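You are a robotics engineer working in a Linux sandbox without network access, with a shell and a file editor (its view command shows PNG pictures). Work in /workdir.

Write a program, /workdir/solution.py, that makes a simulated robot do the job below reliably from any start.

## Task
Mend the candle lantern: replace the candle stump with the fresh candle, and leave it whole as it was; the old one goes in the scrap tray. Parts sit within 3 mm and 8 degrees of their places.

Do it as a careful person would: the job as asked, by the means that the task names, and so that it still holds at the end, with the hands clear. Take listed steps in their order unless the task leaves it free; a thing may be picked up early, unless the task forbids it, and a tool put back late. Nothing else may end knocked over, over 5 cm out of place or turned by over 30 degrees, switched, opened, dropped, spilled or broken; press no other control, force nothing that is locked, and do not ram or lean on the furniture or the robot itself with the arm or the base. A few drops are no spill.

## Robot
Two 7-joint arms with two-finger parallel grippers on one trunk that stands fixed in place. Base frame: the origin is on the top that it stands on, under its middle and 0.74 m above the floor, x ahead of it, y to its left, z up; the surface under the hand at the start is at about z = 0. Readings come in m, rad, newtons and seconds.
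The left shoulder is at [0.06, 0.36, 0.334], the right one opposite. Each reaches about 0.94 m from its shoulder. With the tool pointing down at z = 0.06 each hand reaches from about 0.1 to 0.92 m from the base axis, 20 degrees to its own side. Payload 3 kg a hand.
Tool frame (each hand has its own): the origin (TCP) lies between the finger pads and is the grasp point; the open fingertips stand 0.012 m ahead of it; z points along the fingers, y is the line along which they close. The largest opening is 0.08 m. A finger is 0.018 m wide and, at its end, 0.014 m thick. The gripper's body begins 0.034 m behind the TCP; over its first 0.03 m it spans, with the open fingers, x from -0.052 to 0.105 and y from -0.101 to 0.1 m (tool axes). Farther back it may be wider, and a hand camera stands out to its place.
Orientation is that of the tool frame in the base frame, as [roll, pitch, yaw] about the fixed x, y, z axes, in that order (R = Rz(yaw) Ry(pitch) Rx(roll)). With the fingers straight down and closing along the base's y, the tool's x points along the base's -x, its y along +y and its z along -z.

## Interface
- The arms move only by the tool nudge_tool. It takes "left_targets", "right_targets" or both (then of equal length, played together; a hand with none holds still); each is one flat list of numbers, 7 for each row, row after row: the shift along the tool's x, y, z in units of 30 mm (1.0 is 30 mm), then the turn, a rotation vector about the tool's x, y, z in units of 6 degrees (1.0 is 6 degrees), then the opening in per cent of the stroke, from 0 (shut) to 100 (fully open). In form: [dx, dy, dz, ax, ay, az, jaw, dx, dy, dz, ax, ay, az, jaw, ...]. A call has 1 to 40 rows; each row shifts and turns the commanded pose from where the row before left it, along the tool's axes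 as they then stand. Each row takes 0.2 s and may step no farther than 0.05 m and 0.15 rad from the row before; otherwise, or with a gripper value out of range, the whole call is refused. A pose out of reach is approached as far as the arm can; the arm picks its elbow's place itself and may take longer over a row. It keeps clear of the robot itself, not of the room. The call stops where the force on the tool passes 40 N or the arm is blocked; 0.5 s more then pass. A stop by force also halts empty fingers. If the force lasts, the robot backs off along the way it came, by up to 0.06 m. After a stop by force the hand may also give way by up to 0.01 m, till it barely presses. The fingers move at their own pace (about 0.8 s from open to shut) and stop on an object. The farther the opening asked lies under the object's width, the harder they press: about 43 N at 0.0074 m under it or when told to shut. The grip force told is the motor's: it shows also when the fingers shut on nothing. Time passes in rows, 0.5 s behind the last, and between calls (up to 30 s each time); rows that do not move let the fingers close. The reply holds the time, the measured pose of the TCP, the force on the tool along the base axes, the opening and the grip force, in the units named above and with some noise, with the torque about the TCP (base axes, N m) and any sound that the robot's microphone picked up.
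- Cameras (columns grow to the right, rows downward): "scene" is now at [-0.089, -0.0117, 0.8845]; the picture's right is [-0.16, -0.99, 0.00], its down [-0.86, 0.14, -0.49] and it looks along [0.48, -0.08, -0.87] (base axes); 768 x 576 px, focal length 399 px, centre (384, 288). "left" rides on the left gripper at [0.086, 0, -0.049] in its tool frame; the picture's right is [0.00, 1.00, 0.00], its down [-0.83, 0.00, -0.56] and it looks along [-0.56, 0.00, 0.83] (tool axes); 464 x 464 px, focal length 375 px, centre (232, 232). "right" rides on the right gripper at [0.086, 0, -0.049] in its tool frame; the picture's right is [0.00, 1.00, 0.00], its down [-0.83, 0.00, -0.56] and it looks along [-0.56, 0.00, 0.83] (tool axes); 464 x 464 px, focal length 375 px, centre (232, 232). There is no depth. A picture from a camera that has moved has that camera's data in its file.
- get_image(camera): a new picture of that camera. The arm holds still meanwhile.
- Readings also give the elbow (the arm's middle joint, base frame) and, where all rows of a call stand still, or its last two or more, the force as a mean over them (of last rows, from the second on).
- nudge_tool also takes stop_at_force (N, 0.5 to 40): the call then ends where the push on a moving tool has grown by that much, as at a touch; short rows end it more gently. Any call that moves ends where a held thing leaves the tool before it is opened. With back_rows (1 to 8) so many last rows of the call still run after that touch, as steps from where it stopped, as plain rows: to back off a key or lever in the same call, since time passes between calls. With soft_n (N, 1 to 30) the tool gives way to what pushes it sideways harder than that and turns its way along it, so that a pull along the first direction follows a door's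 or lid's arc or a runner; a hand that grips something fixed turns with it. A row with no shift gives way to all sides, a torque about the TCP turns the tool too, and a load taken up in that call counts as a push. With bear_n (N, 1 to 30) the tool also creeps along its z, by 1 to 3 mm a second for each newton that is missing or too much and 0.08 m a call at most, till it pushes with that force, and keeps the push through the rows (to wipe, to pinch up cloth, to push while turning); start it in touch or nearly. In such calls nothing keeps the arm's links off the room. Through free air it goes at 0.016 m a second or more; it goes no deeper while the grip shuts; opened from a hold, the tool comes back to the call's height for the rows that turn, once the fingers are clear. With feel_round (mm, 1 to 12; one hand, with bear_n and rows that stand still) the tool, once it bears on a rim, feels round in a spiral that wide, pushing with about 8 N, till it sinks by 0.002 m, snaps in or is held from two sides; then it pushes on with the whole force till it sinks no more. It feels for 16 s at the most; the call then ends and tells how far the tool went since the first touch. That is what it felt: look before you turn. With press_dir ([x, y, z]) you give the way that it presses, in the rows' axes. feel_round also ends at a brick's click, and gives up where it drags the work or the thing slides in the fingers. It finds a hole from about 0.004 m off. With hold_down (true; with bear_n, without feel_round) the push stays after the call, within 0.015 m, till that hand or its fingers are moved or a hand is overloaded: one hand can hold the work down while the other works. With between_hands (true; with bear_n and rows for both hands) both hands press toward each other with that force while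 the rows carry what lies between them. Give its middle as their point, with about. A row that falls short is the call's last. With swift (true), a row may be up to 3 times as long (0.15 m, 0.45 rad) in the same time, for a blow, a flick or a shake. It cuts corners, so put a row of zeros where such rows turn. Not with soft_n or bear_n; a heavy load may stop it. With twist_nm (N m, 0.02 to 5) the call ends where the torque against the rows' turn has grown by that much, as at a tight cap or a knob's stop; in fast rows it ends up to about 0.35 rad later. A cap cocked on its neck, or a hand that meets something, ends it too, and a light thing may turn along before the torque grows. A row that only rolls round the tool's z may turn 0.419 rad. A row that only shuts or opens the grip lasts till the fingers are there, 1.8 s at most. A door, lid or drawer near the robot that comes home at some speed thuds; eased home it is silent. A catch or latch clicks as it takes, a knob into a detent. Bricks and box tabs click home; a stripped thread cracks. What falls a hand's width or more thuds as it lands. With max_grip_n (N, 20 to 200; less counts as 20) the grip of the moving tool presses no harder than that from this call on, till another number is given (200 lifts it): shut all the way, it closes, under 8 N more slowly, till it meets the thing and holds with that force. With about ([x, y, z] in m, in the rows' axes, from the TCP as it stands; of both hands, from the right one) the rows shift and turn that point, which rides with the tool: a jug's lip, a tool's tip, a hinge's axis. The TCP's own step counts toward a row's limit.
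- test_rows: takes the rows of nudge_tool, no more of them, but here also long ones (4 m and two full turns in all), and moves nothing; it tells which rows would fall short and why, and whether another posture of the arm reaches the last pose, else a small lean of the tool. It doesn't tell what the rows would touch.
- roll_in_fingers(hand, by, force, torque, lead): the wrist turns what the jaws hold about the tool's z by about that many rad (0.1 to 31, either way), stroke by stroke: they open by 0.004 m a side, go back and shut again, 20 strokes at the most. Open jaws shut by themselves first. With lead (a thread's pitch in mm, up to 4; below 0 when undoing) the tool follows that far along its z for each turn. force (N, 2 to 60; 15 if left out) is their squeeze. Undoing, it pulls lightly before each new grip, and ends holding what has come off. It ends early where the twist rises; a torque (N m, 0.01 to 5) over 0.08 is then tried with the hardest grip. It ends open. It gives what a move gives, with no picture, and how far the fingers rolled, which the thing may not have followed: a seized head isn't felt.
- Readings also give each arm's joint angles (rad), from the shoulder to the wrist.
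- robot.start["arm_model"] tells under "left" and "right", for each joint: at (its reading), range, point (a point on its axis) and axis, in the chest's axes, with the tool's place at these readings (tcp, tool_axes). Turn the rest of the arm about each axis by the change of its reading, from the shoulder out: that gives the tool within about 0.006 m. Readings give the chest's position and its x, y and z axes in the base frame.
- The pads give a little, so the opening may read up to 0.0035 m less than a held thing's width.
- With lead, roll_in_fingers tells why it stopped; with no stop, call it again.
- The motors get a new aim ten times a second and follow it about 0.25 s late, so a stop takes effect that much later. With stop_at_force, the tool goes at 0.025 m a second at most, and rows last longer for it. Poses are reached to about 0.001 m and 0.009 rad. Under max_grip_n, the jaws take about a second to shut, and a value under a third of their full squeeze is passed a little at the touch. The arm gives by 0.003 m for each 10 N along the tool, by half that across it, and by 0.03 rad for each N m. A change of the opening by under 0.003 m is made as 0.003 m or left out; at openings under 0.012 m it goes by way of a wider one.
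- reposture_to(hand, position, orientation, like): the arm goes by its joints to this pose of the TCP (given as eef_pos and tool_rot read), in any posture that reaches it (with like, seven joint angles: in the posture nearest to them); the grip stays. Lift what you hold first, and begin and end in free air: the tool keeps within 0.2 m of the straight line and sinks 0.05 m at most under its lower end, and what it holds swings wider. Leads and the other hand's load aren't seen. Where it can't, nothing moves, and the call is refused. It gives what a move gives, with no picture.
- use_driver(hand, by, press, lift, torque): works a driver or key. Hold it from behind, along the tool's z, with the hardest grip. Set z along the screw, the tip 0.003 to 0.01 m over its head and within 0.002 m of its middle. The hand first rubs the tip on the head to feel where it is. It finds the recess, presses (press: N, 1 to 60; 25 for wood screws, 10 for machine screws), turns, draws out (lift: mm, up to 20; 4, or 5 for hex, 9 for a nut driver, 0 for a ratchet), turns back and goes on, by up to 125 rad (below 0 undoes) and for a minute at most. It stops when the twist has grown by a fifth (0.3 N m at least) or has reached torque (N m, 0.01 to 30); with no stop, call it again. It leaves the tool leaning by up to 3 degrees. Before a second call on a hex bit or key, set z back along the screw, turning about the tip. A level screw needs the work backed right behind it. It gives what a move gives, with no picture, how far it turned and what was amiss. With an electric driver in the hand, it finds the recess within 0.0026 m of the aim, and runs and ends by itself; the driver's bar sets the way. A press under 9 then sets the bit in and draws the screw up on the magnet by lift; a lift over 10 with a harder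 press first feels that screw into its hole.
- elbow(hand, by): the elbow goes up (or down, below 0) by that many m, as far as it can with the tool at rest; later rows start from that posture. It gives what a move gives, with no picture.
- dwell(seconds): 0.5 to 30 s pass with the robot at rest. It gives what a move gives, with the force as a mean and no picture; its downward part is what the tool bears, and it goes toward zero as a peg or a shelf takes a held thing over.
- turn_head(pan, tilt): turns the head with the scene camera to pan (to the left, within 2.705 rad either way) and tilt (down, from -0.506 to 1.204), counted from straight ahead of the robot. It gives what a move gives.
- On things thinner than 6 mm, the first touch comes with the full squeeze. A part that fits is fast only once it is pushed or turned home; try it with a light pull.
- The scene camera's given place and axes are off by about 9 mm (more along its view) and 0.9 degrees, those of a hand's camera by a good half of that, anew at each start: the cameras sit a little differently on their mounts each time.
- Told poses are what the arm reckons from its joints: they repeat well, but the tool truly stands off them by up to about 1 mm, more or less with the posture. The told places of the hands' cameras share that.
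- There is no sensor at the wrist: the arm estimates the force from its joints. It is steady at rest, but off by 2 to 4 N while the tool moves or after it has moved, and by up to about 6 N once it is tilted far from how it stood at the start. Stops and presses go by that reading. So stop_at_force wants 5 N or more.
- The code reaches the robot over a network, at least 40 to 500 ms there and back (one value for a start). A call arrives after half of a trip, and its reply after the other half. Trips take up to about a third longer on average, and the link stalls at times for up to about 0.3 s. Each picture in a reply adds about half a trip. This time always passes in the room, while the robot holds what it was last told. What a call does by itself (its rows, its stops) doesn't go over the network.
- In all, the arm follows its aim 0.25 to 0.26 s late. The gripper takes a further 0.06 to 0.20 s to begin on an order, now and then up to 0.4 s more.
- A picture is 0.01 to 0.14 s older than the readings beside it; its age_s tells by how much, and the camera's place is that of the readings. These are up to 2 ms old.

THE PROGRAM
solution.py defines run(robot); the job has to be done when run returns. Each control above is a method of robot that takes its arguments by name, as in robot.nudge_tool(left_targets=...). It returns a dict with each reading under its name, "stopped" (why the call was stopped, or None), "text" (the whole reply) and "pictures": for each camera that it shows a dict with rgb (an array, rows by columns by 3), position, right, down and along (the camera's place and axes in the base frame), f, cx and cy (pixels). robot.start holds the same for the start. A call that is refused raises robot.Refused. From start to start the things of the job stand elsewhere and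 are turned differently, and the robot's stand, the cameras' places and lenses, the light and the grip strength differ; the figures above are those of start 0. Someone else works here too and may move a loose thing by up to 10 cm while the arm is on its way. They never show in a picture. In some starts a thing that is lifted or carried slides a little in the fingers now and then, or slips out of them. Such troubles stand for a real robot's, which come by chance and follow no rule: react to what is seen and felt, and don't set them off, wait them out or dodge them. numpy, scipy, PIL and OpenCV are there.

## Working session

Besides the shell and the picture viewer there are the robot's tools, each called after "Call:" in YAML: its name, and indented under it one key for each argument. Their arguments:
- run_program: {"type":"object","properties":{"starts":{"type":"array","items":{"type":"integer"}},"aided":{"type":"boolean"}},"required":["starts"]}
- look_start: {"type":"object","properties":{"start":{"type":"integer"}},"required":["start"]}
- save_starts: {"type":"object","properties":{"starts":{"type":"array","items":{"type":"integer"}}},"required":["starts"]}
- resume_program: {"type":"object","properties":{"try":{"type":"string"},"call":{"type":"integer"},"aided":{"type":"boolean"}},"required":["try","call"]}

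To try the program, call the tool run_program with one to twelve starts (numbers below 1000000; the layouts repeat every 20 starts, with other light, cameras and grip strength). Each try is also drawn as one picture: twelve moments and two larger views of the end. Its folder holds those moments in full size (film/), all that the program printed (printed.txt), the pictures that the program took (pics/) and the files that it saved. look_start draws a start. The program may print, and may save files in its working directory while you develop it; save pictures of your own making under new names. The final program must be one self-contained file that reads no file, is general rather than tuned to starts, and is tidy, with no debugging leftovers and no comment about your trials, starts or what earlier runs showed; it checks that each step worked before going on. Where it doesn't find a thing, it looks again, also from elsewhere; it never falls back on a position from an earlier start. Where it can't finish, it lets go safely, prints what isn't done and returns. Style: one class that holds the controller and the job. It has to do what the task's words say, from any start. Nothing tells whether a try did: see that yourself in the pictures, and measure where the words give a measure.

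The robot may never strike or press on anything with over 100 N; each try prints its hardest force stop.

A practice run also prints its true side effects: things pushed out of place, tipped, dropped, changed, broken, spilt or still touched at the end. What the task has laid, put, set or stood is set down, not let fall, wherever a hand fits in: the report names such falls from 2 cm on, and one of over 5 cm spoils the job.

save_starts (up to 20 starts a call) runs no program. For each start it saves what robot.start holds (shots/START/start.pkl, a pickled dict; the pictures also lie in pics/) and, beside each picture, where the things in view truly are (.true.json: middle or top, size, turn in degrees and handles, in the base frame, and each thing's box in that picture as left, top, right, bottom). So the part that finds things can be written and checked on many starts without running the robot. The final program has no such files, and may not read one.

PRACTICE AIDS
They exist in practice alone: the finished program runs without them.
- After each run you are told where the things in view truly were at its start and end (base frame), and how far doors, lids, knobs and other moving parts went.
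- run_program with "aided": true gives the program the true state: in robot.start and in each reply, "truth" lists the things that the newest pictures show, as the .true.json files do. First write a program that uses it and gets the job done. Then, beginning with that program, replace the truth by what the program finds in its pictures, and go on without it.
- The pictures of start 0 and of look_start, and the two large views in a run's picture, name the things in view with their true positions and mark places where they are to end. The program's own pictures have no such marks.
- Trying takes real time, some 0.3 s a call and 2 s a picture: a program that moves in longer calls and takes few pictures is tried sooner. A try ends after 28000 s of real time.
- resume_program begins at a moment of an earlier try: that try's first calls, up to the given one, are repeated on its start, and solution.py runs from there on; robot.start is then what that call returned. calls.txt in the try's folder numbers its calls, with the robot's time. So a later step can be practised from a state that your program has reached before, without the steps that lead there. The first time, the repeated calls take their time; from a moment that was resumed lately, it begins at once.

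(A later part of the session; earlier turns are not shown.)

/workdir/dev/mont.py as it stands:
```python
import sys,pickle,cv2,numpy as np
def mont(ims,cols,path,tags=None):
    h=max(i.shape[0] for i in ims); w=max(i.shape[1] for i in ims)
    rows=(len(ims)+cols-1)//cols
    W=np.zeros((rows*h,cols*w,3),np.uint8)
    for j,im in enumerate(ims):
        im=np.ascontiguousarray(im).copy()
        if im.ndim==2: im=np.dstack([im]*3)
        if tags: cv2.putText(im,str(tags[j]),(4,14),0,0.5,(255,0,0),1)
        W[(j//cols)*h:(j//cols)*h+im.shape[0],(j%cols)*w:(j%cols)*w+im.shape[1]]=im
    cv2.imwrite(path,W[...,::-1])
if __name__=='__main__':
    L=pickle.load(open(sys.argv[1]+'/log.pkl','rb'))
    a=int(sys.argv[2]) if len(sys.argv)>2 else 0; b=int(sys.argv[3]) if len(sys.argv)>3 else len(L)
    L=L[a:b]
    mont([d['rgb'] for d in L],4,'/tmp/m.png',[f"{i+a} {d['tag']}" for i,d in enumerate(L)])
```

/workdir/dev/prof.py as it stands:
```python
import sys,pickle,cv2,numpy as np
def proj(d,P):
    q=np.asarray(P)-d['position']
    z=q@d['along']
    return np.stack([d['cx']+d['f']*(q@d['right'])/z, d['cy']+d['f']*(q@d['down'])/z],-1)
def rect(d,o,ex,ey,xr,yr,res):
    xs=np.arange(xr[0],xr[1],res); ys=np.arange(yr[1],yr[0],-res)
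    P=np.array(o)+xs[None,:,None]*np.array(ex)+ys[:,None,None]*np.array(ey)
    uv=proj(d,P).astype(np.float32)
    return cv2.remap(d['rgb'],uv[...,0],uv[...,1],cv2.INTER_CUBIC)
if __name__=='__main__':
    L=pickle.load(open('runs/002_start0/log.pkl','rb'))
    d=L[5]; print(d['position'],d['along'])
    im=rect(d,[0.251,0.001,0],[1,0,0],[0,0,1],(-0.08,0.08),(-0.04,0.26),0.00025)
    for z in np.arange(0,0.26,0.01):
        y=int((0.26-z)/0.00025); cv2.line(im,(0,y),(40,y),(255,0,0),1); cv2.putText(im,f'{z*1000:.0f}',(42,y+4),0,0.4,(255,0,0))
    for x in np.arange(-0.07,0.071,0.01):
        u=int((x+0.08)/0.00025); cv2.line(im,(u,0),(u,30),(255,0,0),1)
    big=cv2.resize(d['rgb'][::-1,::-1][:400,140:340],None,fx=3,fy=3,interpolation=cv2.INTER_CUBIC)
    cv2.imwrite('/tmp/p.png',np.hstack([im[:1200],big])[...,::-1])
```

View /tmp/m.png

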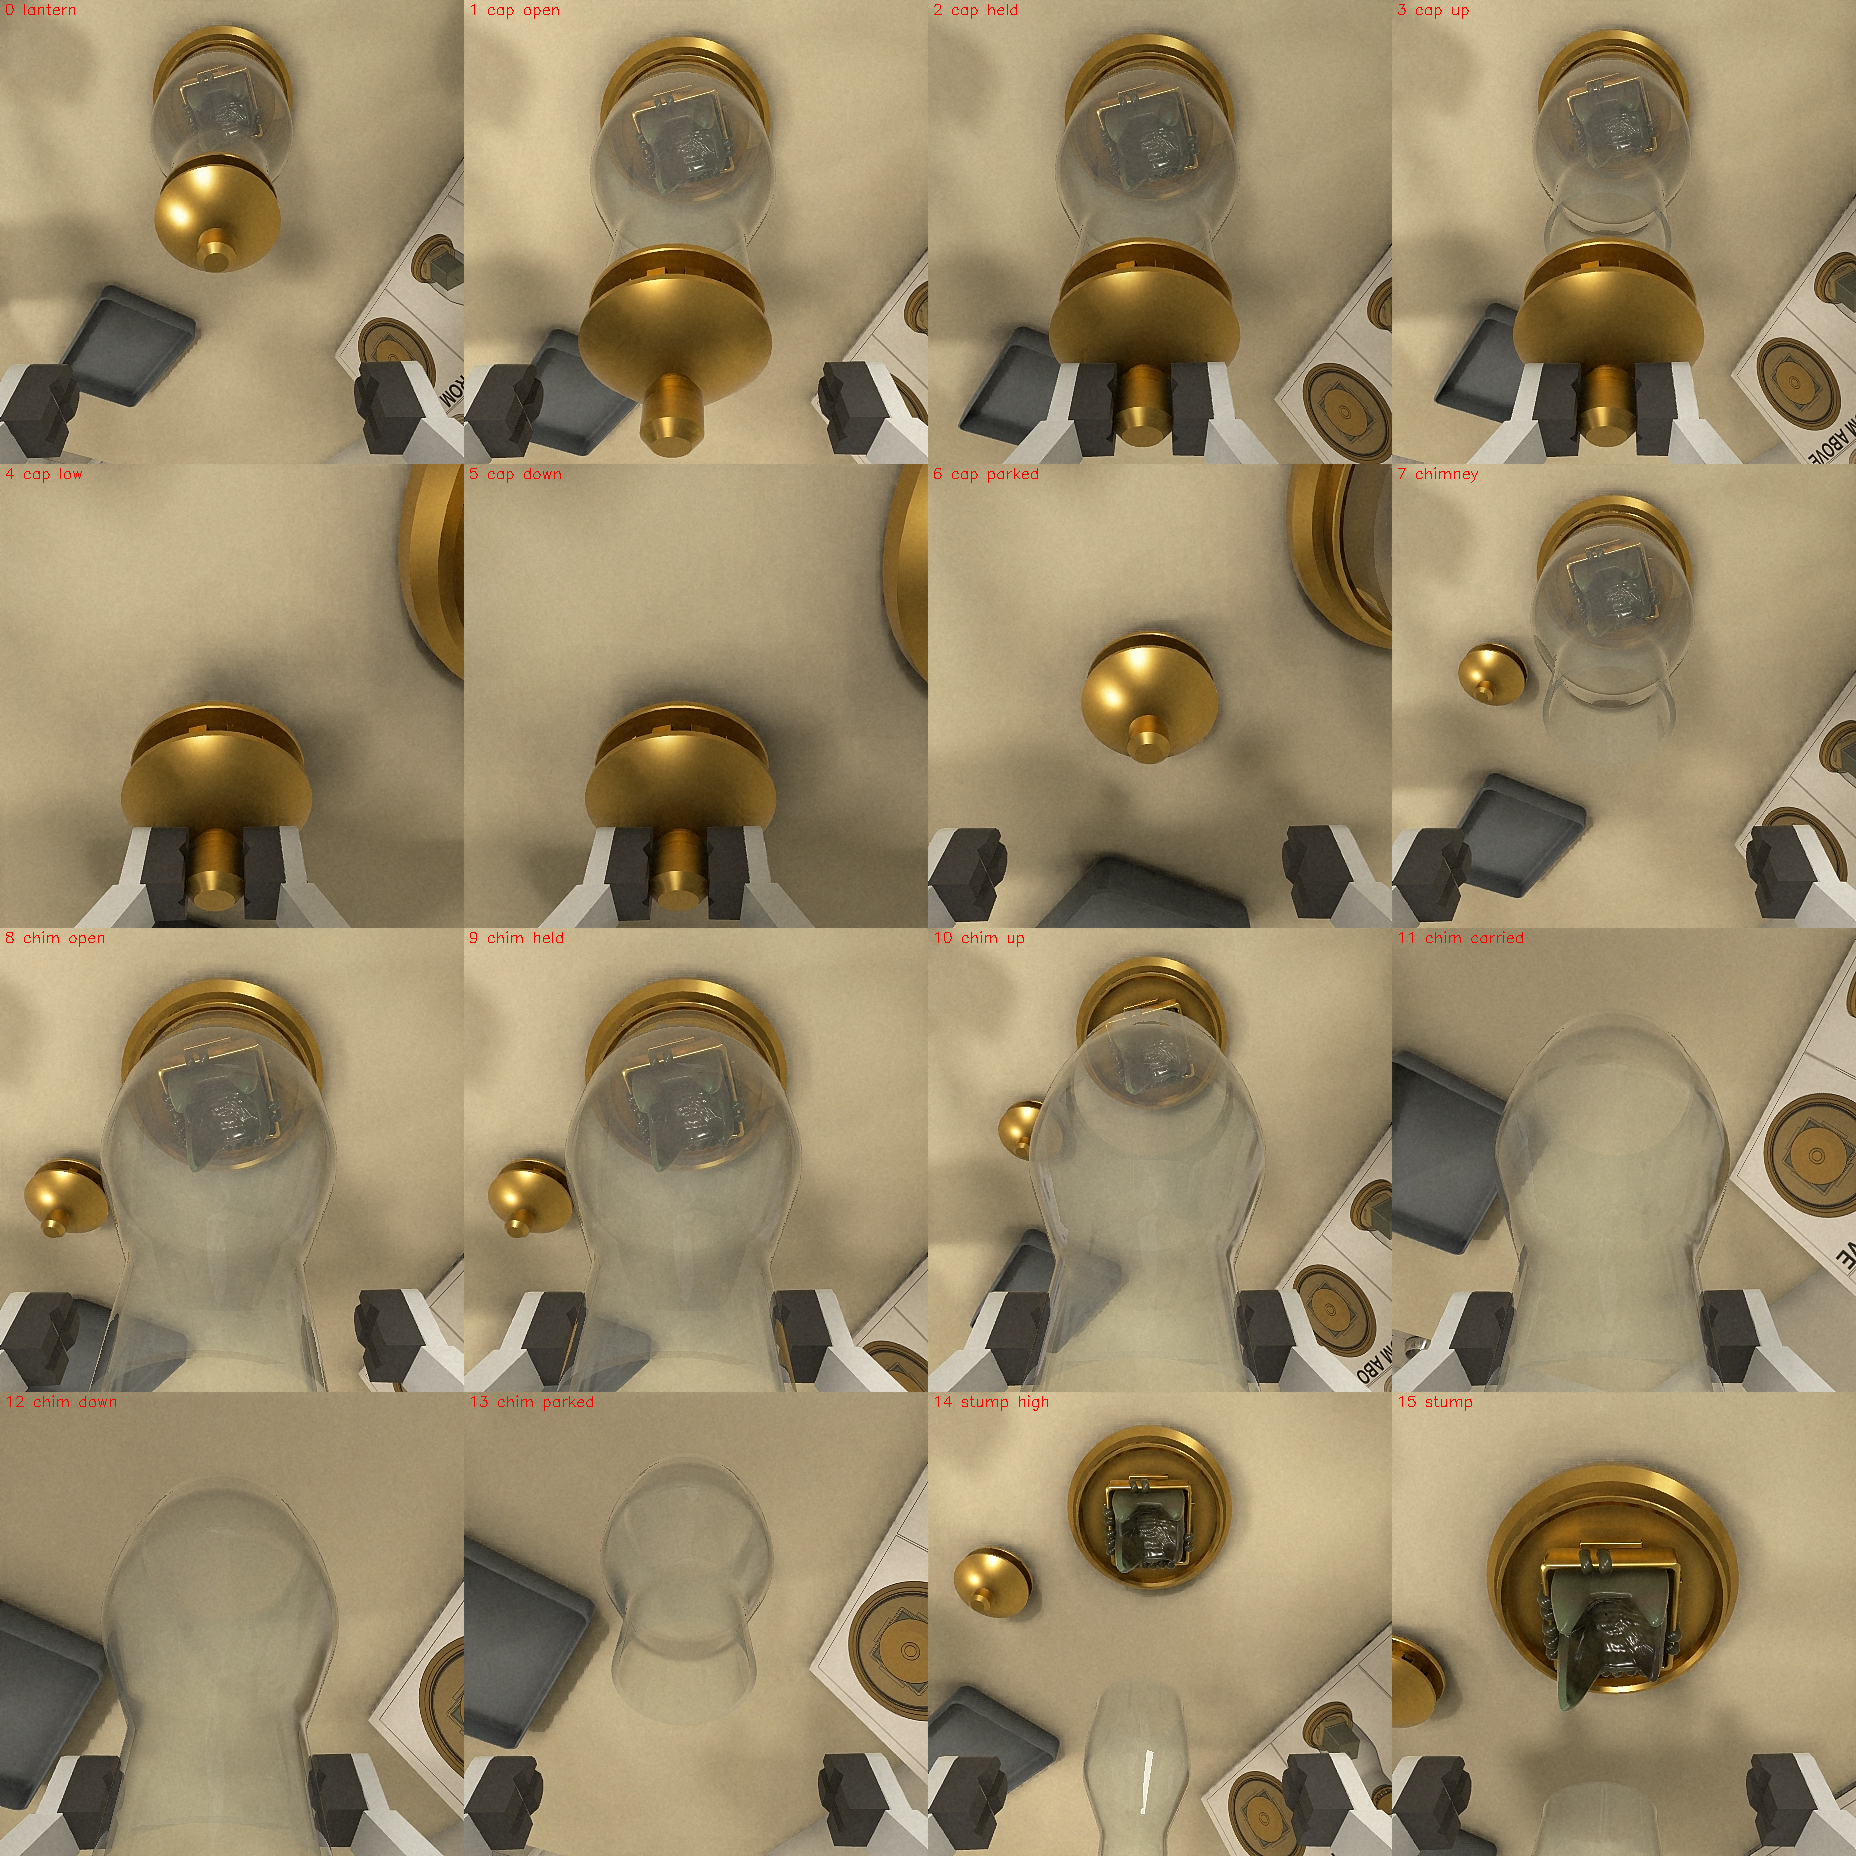

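```bash
cd /workdir; python3 dev/mont.py runs/003_start0 16 36; python3 -c "
import pickle
for d in pickle.load(open('/workdir/runs/003_start0/log.pkl','rb')): print(d['tag'], d['read']['time'], d['truth']['lantern foot']['centre'], d['read']['left_joint angles'], d['read']['left_elbow'])"
```

```text
lantern 2.5 [0.251, 0.001, 0.013] [0.705, -0.419, 0.367, 2.566, 0.176, 0.976, -0.056] [-0.003, 0.375, 0.6539]
cap open 4.3 [0.251, 0.001, 0.013] [0.689, -0.284, 0.403, 2.655, 0.159, 0.757, -0.037] [0.027, 0.3448, 0.659]
cap held 6.6 [0.251, 0.001, 0.013] [0.691, -0.29, 0.403, 2.655, 0.159, 0.759, -0.037] [0.026, 0.3461, 0.6591]
cap up 8.2 [0.251, 0.001, 0.013] [0.698, -0.368, 0.382, 2.611, 0.175, 0.881, -0.052] [0.008, 0.3639, 0.6561]
cap low 12.5 [0.251, 0.001, 0.013] [0.855, 0.445, 0.384, 2.334, -0.412, 0.421, 0.588] [0.1711, 0.1852, 0.5861]
cap down 14.8 [0.251, 0.001, 0.013] [0.876, 0.478, 0.358, 2.325, -0.44, 0.396, 0.611] [0.1751, 0.1771, 0.5788]
cap parked 18.3 [0.251, 0.001, 0.013] [0.794, 0.34, 0.466, 2.356, -0.316, 0.503, 0.513] [0.156, 0.209, 0.6071]
chimney 22.2 [0.251, 0.001, 0.013] [0.665, -0.356, 0.422, 2.621, 0.19, 0.857, -0.068] [0.008, 0.3582, 0.656]
chim open 24.2 [0.251, 0.001, 0.013] [0.63, -0.152, 0.471, 2.697, 0.129, 0.586, -0.009] [0.0579, 0.315, 0.6582]
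chim held 26.8 [0.251, 0.001, 0.013] [0.63, -0.154, 0.471, 2.698, 0.127, 0.585, -0.005] [0.0569, 0.315, 0.6578]
chim up 28.8 [0.251, 0.001, 0.013] [0.66, -0.375, 0.421, 2.606, 0.195, 0.892, -0.065] [0.0029, 0.361, 0.6562]
chim carried 31.4 [0.251, 0.001, 0.013] [0.6, 0.293, 0.426, 1.88, -0.143, 0.998, 0.084] [0.1749, 0.2401, 0.615]
chim down 35.3 [0.251, 0.001, 0.013] [0.635, 0.463, 0.379, 1.939, -0.239, 0.778, 0.143] [0.211, 0.211, 0.5822]
chim parked 38.8 [0.251, 0.001, 0.013] [0.614, 0.36, 0.41, 1.899, -0.18, 0.925, 0.115] [0.19, 0.228, 0.6029]
stump high 41.4 [0.251, 0.001, 0.013] [0.635, -0.319, 0.457, 2.646, 0.195, 0.789, 0.183] [0.015, 0.3481, 0.6571]
stump 43.4 [0.251, 0.001, 0.013] [0.564, 0.03, 0.511, 2.705, -0.023, 0.415, 0.346] [0.1069, 0.283, 0.6479]
stump 46.2 [0.251, 0.001, 0.013] [0.536, 0.037, 0.538, 2.707, -0.047, 0.405, -0.44] [0.1089, 0.2821, 0.647]
stump 49.1 [0.251, 0.001, 0.013] [0.623, 0.138, 0.419, 2.702, -0.171, 0.314, 0.457] [0.1359, 0.264, 0.637]
stump open 52.3 [0.251, 0.001, 0.013] [0.738, 0.3, 0.26, 2.658, -0.386, 0.211, 0.616] [0.1707, 0.2301, 0.6118]
stump held 54.8 [0.251, 0.001, 0.013] [0.74, 0.3, 0.26, 2.66, -0.387, 0.211, 0.618] [0.1707, 0.2301, 0.6118]
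stump up 56.6 [0.251, 0.001, 0.013] [0.59, 0.031, 0.483, 2.709, -0.044, 0.403, 0.367] [0.108, 0.2821, 0.648]
tray 61.5 [0.251, 0.001, 0.013] [0.853, 0.693, 0.51, 1.351, -0.354, 1.185, -0.169] [0.1989, 0.1389, 0.531]
stump down 66.3 [0.251, 0.001, 0.013] [0.916, 1.005, 0.398, 1.381, -0.456, 0.85, -0.115] [0.222, 0.097, 0.4389]
stump in tray 69.8 [0.251, 0.001, 0.013] [0.878, 0.846, 0.445, 1.436, -0.407, 0.948, -0.138] [0.215, 0.1169, 0.488]
foot 74.7 [0.251, 0.001, 0.013] [0.63, -0.342, 0.461, 2.634, 0.204, 0.824, 0.18] [0.009, 0.352, 0.657]
foot 76.9 [0.251, 0.001, 0.013] [0.553, 0.03, 0.522, 2.709, -0.03, 0.408, 0.353] [0.107, 0.2819, 0.6479]
foot 78.7 [0.304, -0.044, 0.013] [0.607, 0.22, 0.403, 2.683, -0.314, 0.271, 0.555] [0.1588, 0.2522, 0.626]
foot 81.5 [0.307, -0.047, 0.013] [0.457, 0.236, 0.532, 2.672, -0.452, 0.295, -0.145] [0.1698, 0.259, 0.6249]
candle 86.7 [0.307, -0.047, 0.013] [0.159, -0.307, 0.271, 2.957, 0.166, 0.489, -0.15] [0.037, 0.341, 0.6589]
candle open 88.7 [0.307, -0.047, 0.013] [0.188, 0.202, 0.075, 2.896, -0.443, 0.045, 0.286] [0.2009, 0.327, 0.6271]
candle held 91.2 [0.307, -0.047, 0.013] [0.185, 0.204, 0.077, 2.897, -0.443, 0.042, 0.283] [0.2009, 0.327, 0.6271]
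candle up 94.0 [0.307, -0.047, 0.013] [-0.016, -0.182, 0.464, 2.955, 0.234, 0.358, -0.197] [0.076, 0.323, 0.6581]
candle over 96.8 [0.307, -0.047, 0.013] [0.232, 0.038, 0.834, 2.709, -0.065, 0.407, 0.372] [0.1118, 0.285, 0.6479]
candle over 98.8 [0.307, -0.047, 0.013] [0.342, 0.234, 0.637, 2.676, -0.468, 0.309, 0.663] [0.173, 0.267, 0.6261]
candle down 101.0 [0.307, -0.047, 0.013] [0.387, 0.271, 0.581, 2.665, -0.532, 0.29, 0.714] [0.182, 0.2612, 0.62]
candle in 105.1 [0.307, -0.047, 0.013] [0.19, -0.007, 0.895, 2.712, 0.009, 0.429, 0.332] [0.096, 0.2867, 0.6499]
chim over 118.1 [0.307, -0.047, 0.013] [-0.569, 1.429, 1.937, 2.492, -1.19, 1.674, 0.97] [0.361, 0.462, 0.408]
chim over 120.0 [0.307, -0.047, 0.013] [-0.597, 1.389, 1.747, 2.553, -1.316, 1.515, 0.969] [0.3609, 0.466, 0.4051]
chim down 122.2 [0.307, -0.047, 0.013] [-0.604, 1.382, 1.724, 2.569, -1.346, 1.492, 0.972] [0.3599, 0.4681, 0.4059]
chim in 125.2 [0.307, -0.047, 0.013] [-0.602, 1.36, 1.909, 2.513, -1.182, 1.595, 0.953] [0.3539, 0.4679, 0.4271]
cap over 135.0 [0.307, -0.047, 0.013] [-0.597, 1.36, 1.932, 2.499, -1.161, 1.609, 0.948] [0.3539, 0.466, 0.4291]
cap over 136.7 [0.307, -0.047, 0.013] [-0.604, 1.358, 1.864, 2.527, -1.211, 1.566, 0.951] [0.3549, 0.4679, 0.424]
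done 142.7 [0.307, -0.047, 0.013] [-0.579, 1.335, 2.04, 2.428, -1.058, 1.679, 0.934] [0.35, 0.462, 0.444]
```

View /tmp/m.png

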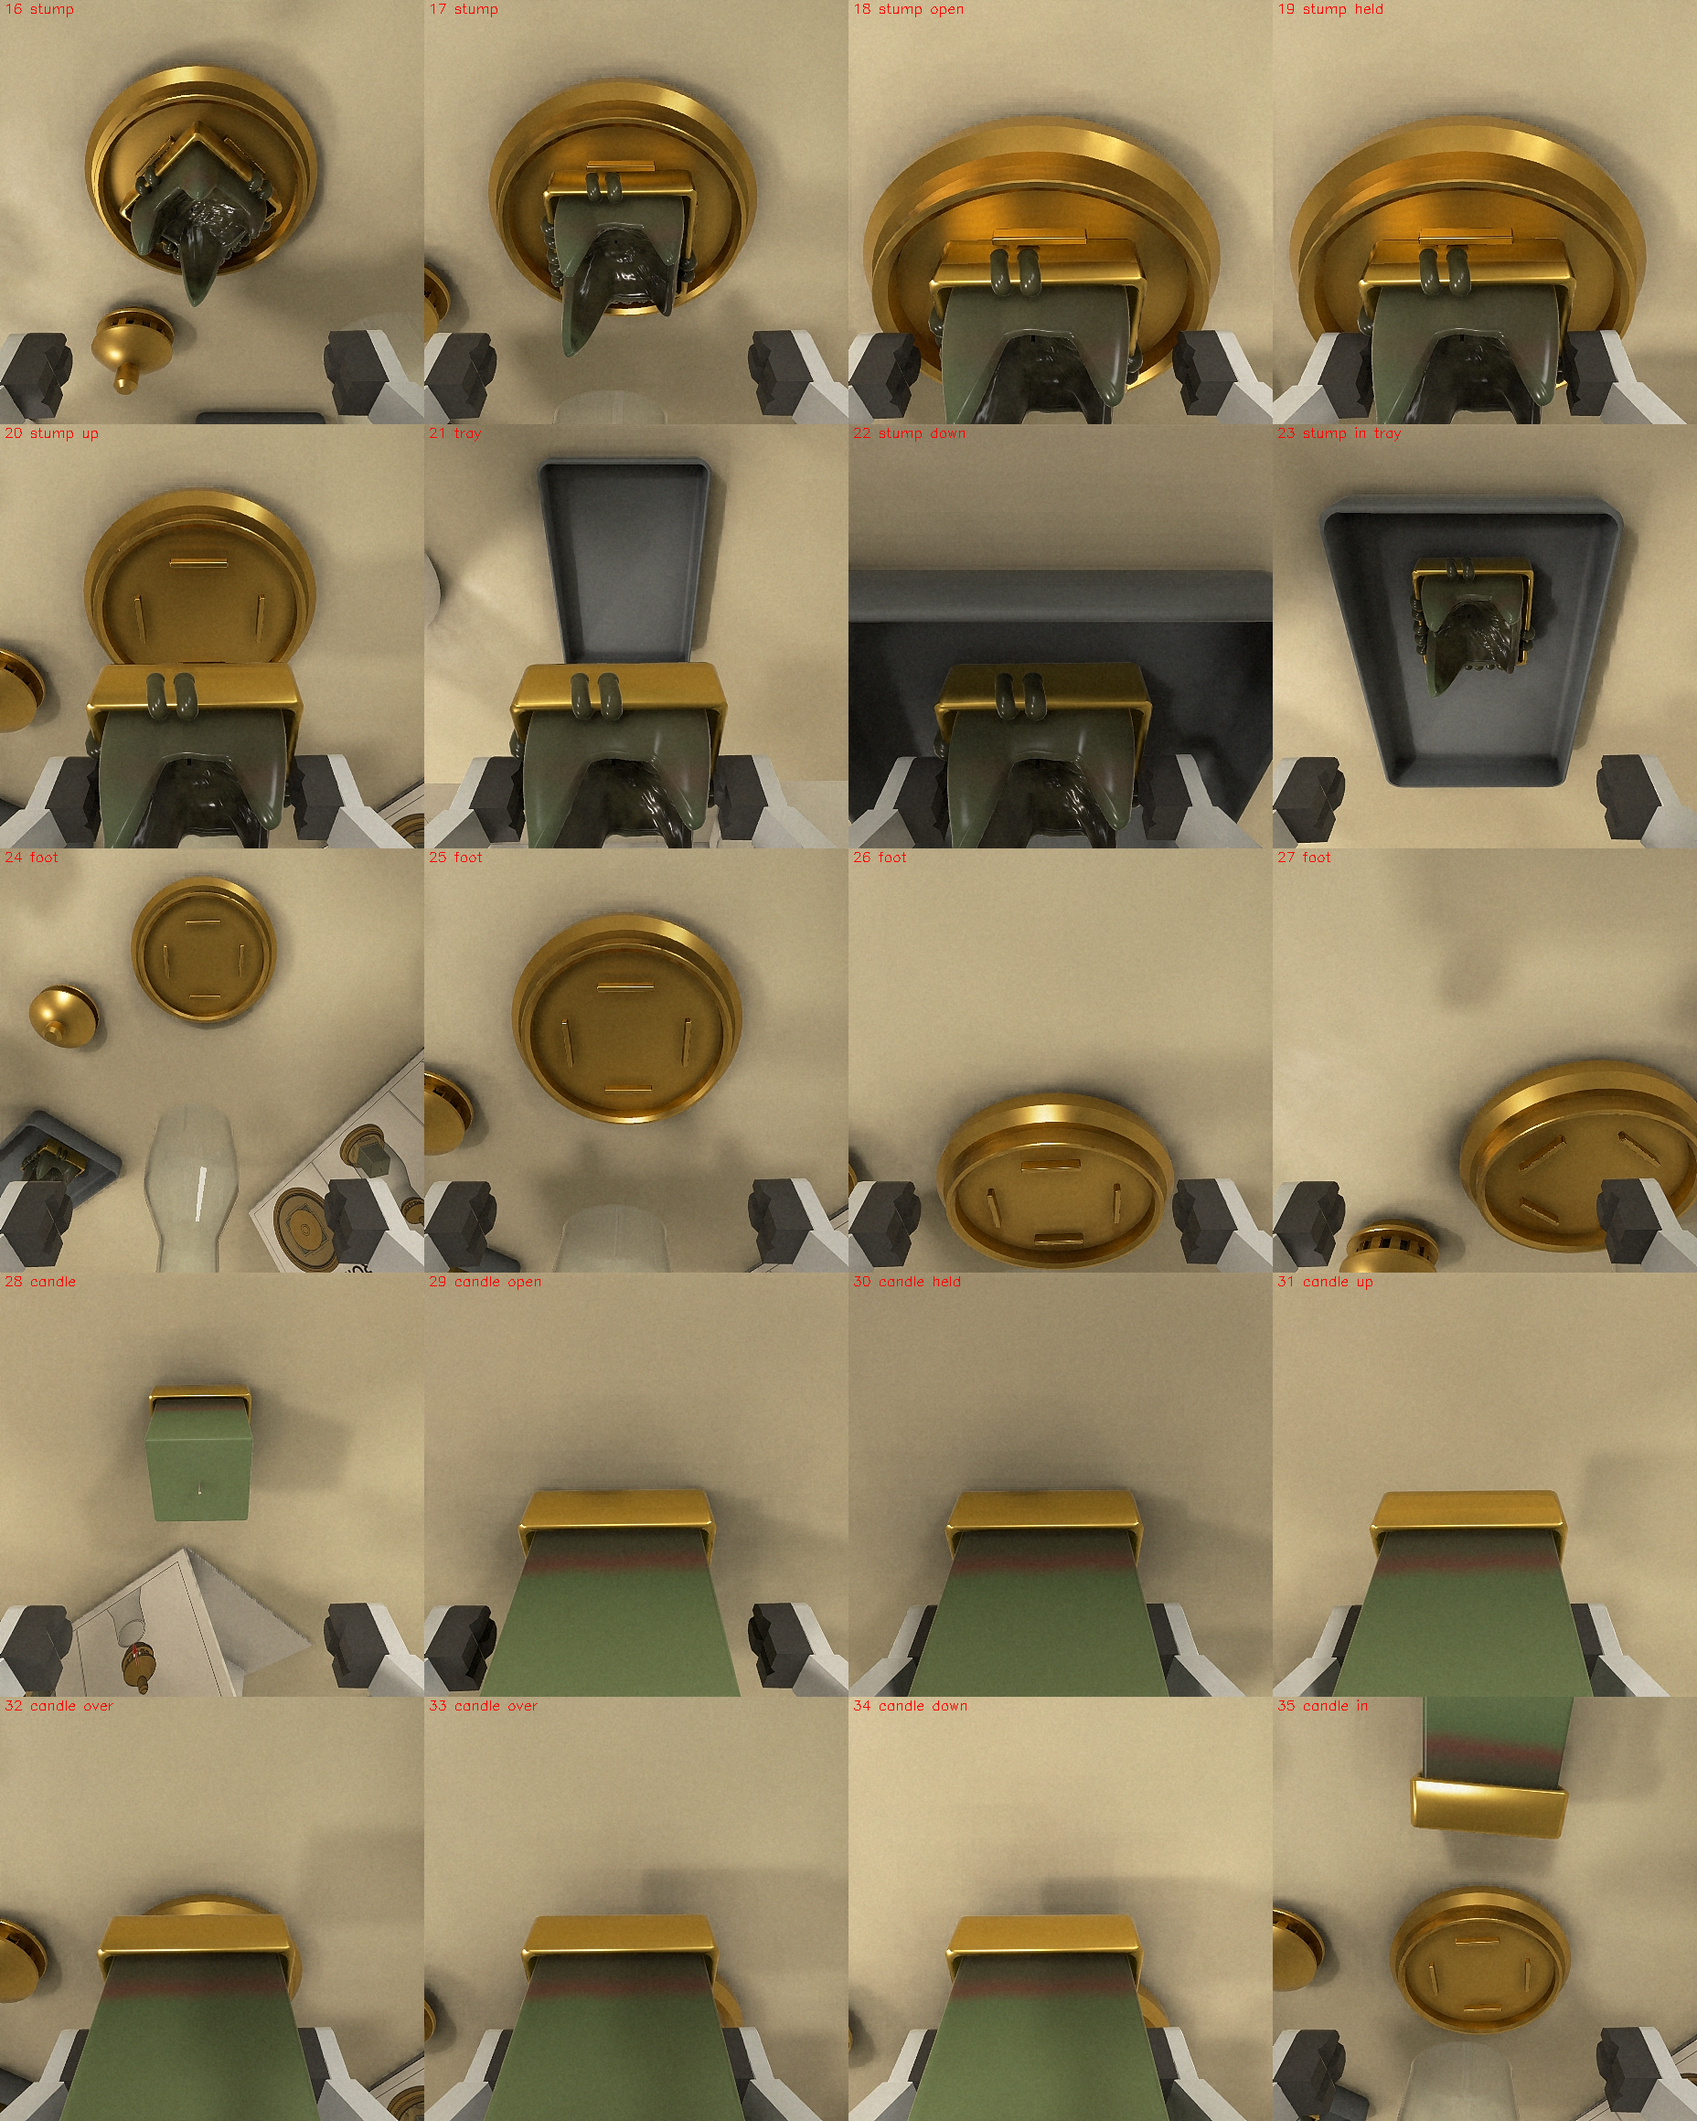

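```bash
cd /workdir; cat > dev/ba.py <<'EOF'
import pickle,cv2,numpy as np,itertools
from scipy.spatial.transform import Rotation as Rot
from scipy.optimize import least_squares
np.set_printoptions(precision=4, suppress=True, linewidth=200)
L=pickle.load(open('runs/002_start0/log.pkl','rb'))+pickle.load(open('runs/003_start0/log.pkl','rb'))[:26]
sift=cv2.SIFT_create(contrastThreshold=0.03)
def camR(d): return np.stack([d['right'],d['down'],d['along']],1)
yaw=np.radians(-72); ex=np.array([np.cos(yaw),np.sin(yaw),0]); ey=np.array([-np.sin(yaw),np.cos(yaw),0])
o=np.array([0.604,0.012,0])-ey*0.0965; up=ey*0.0965+np.array([0,0,0.265]); up/=np.linalg.norm(up)
def proj(d,P):
    q=(P-d['position'])@camR(d); return np.stack([d['cx']+d['f']*q[...,0]/q[...,2],d['cy']+d['f']*q[...,1]/q[...,2]],-1),q[...,2]
F=[]
res=0.0006
xs=np.arange(-0.22,0.22,res); ys=np.arange(0.29,-0.01,-res)
P=o+xs[None,:,None]*ex+ys[:,None,None]*up
for d in L:
    uv,z=proj(d,P); uv=uv.astype(np.float32); uv[z<0.02]=-10
    im=cv2.remap(cv2.cvtColor(d['rgb'],cv2.COLOR_RGB2GRAY),uv[...,0],uv[...,1],cv2.INTER_CUBIC)
    m=((uv>4).all(-1)&(uv<460).all(-1)&((uv[...,1]<355)|((uv[...,0]>90)&(uv[...,0]<345)))).astype(np.uint8)
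    k,de=sift.detectAndCompute(im,cv2.erode(m,np.ones((15,15))))
    pts=np.array([x.pt for x in k]).reshape(-1,2)
    F.append((pts,de,proj(d,o+(xs[0]+pts[:,:1]*res)*ex+(ys[0]-pts[:,1:]*res)*up)[0]))
M=[]
bf=cv2.BFMatcher()
for i,j in itertools.combinations(range(len(L)),2):
    if len(F[i][0])<10 or len(F[j][0])<10: continue
    if np.linalg.norm(L[i]['position']-L[j]['position'])<0.02: continue
    for m,n in bf.knnMatch(F[i][1],F[j][1],k=2):
        if m.distance<0.7*n.distance and np.linalg.norm(F[i][0][m.queryIdx]-F[j][0][m.trainIdx])<25:
            M.append((i,j,*F[i][2][m.queryIdx],*F[j][2][m.trainIdx]))
M=np.array(M); print(len(M))
I=M[:,0].astype(int);J=M[:,1].astype(int)
Rs=np.array([camR(d) for d in L]); Ps=np.array([d['position'] for d in L])
def resid(x):
    dR=Rot.from_rotvec(x[3:6]).as_matrix(); f=375.4*(1+x[9]) if len(x)>9 else 375.4; k1=x[10] if len(x)>10 else 0
    n=np.cross(ex,up)+x[6]*ex+x[7]*up; oo=o+x[8]*np.cross(ex,up)
    out=[]
    for idx,uv in ((I,M[:,2:4]),(J,M[:,4:6])):
        v=(uv-231.5)/f; v=v*(1+k1*(v**2).sum(1,keepdims=True))
        ray=np.einsum('nij,nj->ni',Rs[idx]@dR,np.c_[v,np.ones(len(v))]); c=Ps[idx]+Rs[idx]@x[:3]
        out.append(c+ray*(((oo-c)@n)/(ray@n))[:,None])
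    return ((out[0]-out[1])@np.stack([ex,up],1)).ravel()*1000
for n in (9,10,11):
    r=least_squares(resid,np.zeros(n),loss='cauchy',f_scale=0.4,x_scale=0.01)
    print(r.x, np.median(np.abs(r.fun)))
EOF
python3 dev/ba.py
```

```text
1441
[ 0.0061 -0.0209  0.0166 -0.0007  0.0029  0.0038 -0.0081  0.1717 -0.0132] 0.3815736118584411
[ 0.0061 -0.0191  0.0124 -0.0015  0.0031  0.0037 -0.0081  0.1711 -0.0113  0.003 ] 0.3819871713223598
[ 0.0061 -0.0205  0.0137 -0.0018  0.0032  0.0037 -0.007   0.1737 -0.0124  0.0036 -0.0028] 0.3785683851307297
```

```bash
cd /workdir; cat > /tmp/v.py <<'EOF'
import sys; sys.path.insert(0,'dev')
import pickle,cv2,numpy as np
from mont import mont
L=pickle.load(open('runs/003_start0/log.pkl','rb'))
ims=[]
for i in (7,12,13,25):
    a=cv2.GaussianBlur(L[i]['rgb'].astype(np.float32),(0,0),0.8)+8
    l=np.log(a); y=(l[...,0]+l[...,1])/2-l[...,2]; g=l[...,1]-l[...,0]; lum=l.mean(-1)
    y-=np.median(y); g-=np.median(g)
    print(np.median(L[i]['rgb'].reshape(-1,3),0))
    gx=cv2.Sobel(lum,cv2.CV_32F,1,0)/8; gy=cv2.Sobel(lum,cv2.CV_32F,0,1)/8
    ims+= [L[i]['rgb'],np.clip(128+y*(600 if i!=25 else 100),0,255).astype(np.uint8),np.clip(128+g*1200,0,255).astype(np.uint8),np.clip(np.hypot(gx,gy)*(6000 if i!=25 else 1500),0,255).astype(np.uint8)]
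mont(ims,4,'/tmp/m.png')
EOF
python3 /tmp/v.py
```

```text
[166. 148. 114.]
[155. 140. 109.]
[161. 145. 113.]
[146. 130. 100.]
```

View /tmp/m.png

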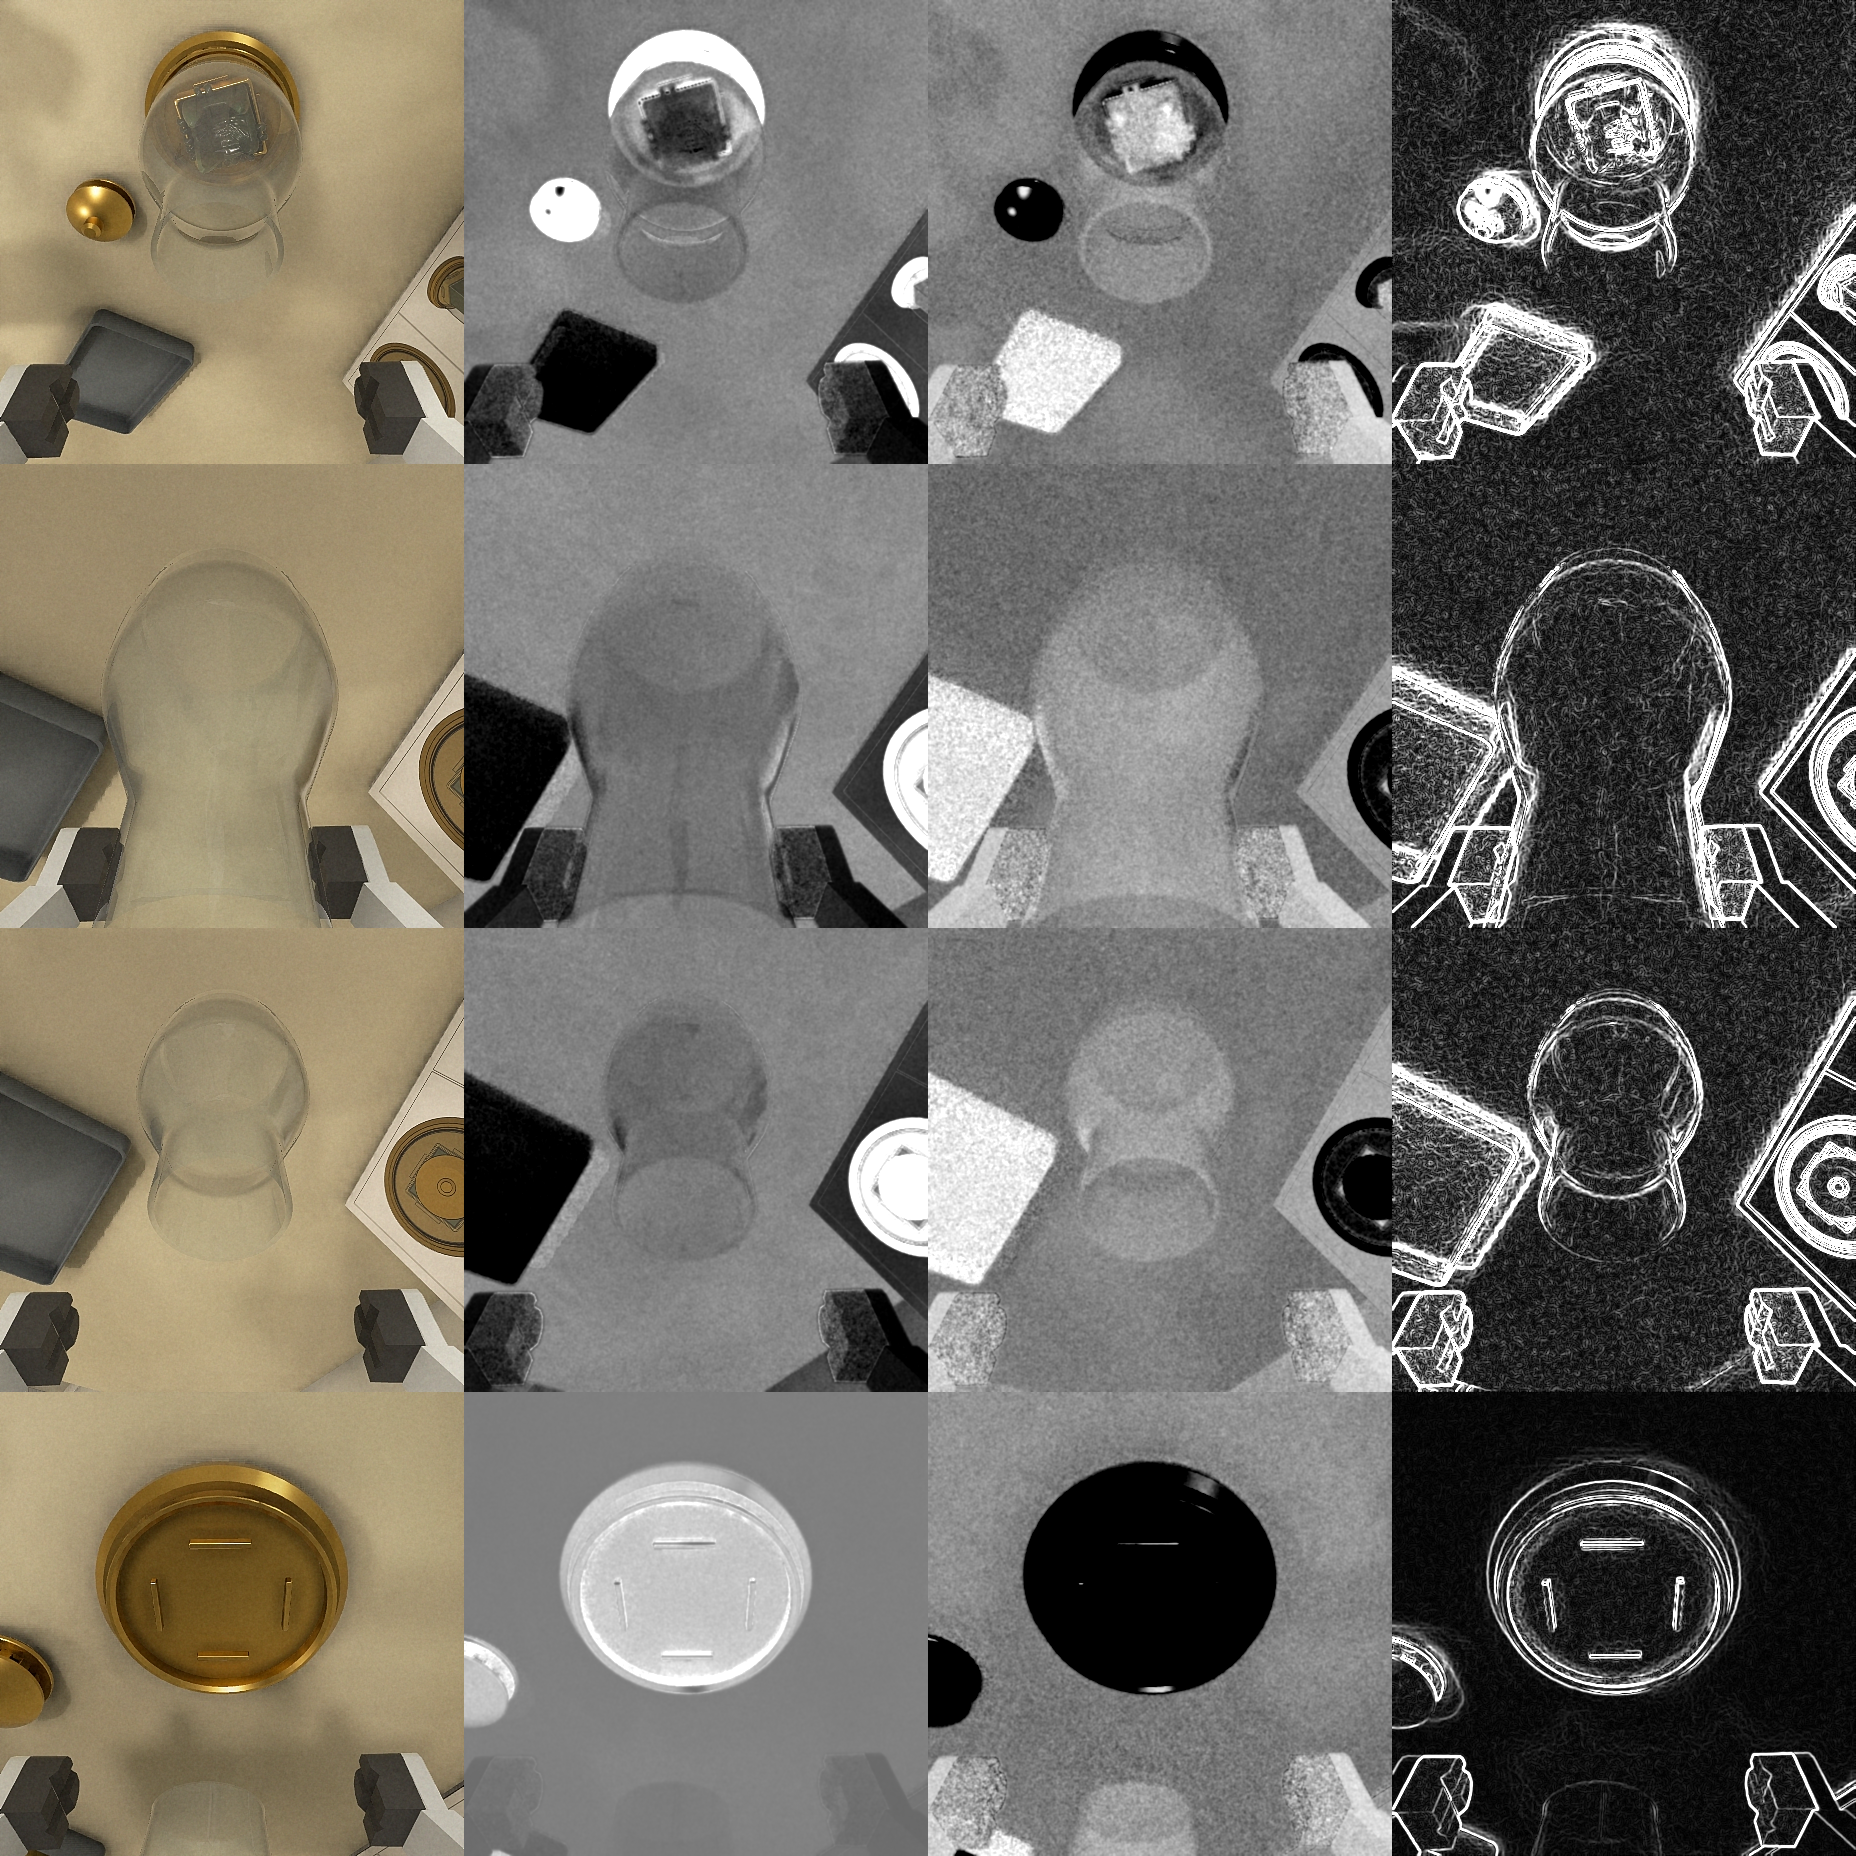

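```bash
cd /workdir; cat > /tmp/v.py <<'EOF'
import sys; sys.path.insert(0,'dev')
import pickle,cv2,numpy as np
from mont import mont
from prof import proj
ims=[];ims2=[]
xs=np.arange(0.75,-0.1,-0.004); ys=np.arange(0.75,-0.75,-0.004)
P=np.stack(list(np.meshgrid(xs,ys,indexing='ij'))+[np.zeros((len(xs),len(ys)))],-1)
for i in range(20):
    d=pickle.load(open(f'shots/{i}/start.pkl','rb'))['pictures']['scene']
    uv=proj(d,P).astype(np.float32)
    a=cv2.GaussianBlur(d['rgb'].astype(np.float32),(0,0),0.8)+8
    a=cv2.remap(a,uv[...,0],uv[...,1],cv2.INTER_LINEAR,borderValue=(8,8,8))
    l=np.log(a); y=(l[...,0]+l[...,1])/2-l[...,2]; g=l[...,1]-l[...,0]; lum=l.mean(-1)
    m=(P[...,0]>0.1)&(P[...,0]<0.45)&(abs(P[...,1])<0.45)
    print(i,np.median(a[m],0),np.percentile(y[m],[25,50,75]).round(3),np.percentile(g[m],[25,50,75]).round(3))
    y-=np.median(y[m]); g-=np.median(g[m])
    ims.append(np.clip(128+y*600,0,255).astype(np.uint8))
    ims2.append(np.clip(128+g*600,0,255).astype(np.uint8))
mont(ims+ims2,5,'/tmp/m.png')
EOF
python3 /tmp/v.py
```

```text
0 [166.98846  147.06386  111.268585] [0.33  0.339 0.347] [-0.131 -0.126 -0.119]
1 [148.87761 134.20609 106.28851] [0.271 0.28  0.287] [-0.109 -0.104 -0.099]
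2 [163.39914 147.60997 116.50405] [0.28  0.288 0.295] [-0.108 -0.103 -0.097]
3 [147.87196 135.83243 108.73071] [0.249 0.261 0.27 ] [-0.087 -0.082 -0.073]
4 [134.41895 124.12953 104.38221] [0.202 0.21  0.219] [-0.084 -0.08  -0.076]
5 [145.01776  131.51627  104.778725] [0.264 0.273 0.28 ] [-0.102 -0.098 -0.093]
6 [194.73244 183.44273 150.51689] [0.219 0.228 0.234] [-0.063 -0.059 -0.054]
7 [155.10376 140.10165 112.47573] [0.256 0.267 0.274] [-0.104 -0.1   -0.094]
8 [156.88446  142.04425  114.133156] [0.26  0.268 0.273] [-0.102 -0.099 -0.093]
9 [160.36072 143.55812 113.92457] [0.271 0.282 0.29 ] [-0.113 -0.109 -0.102]
10 [147.44455  133.10835  105.071686] [0.273 0.285 0.296] [-0.104 -0.1   -0.094]
11 [164.21838 148.7155  119.14583] [0.263 0.272 0.279] [-0.104 -0.1   -0.093]
12 [156.0564   139.6154   108.290535] [0.303 0.312 0.317] [-0.117 -0.113 -0.108]
13 [148.25809 141.45609 115.84616] [0.211 0.222 0.228] [-0.05  -0.045 -0.038]
14 [140.88544  129.1194   100.921265] [0.281 0.29  0.297] [-0.091 -0.088 -0.083]
15 [161.7871  143.53961 110.92049] [0.307 0.315 0.323] [-0.123 -0.119 -0.115]
16 [158.80423 143.63776 113.4503 ] [0.277 0.284 0.29 ] [-0.103 -0.1   -0.095]
17 [149.46939 138.06697 111.25267] [0.245 0.253 0.259] [-0.083 -0.08  -0.076]
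18 [147.12613 130.32166 100.93268] [0.307 0.313 0.32 ] [-0.125 -0.122 -0.118]
19 [156.76096 144.7836  115.02156] [0.261 0.269 0.276] [-0.086 -0.082 -0.075]
```

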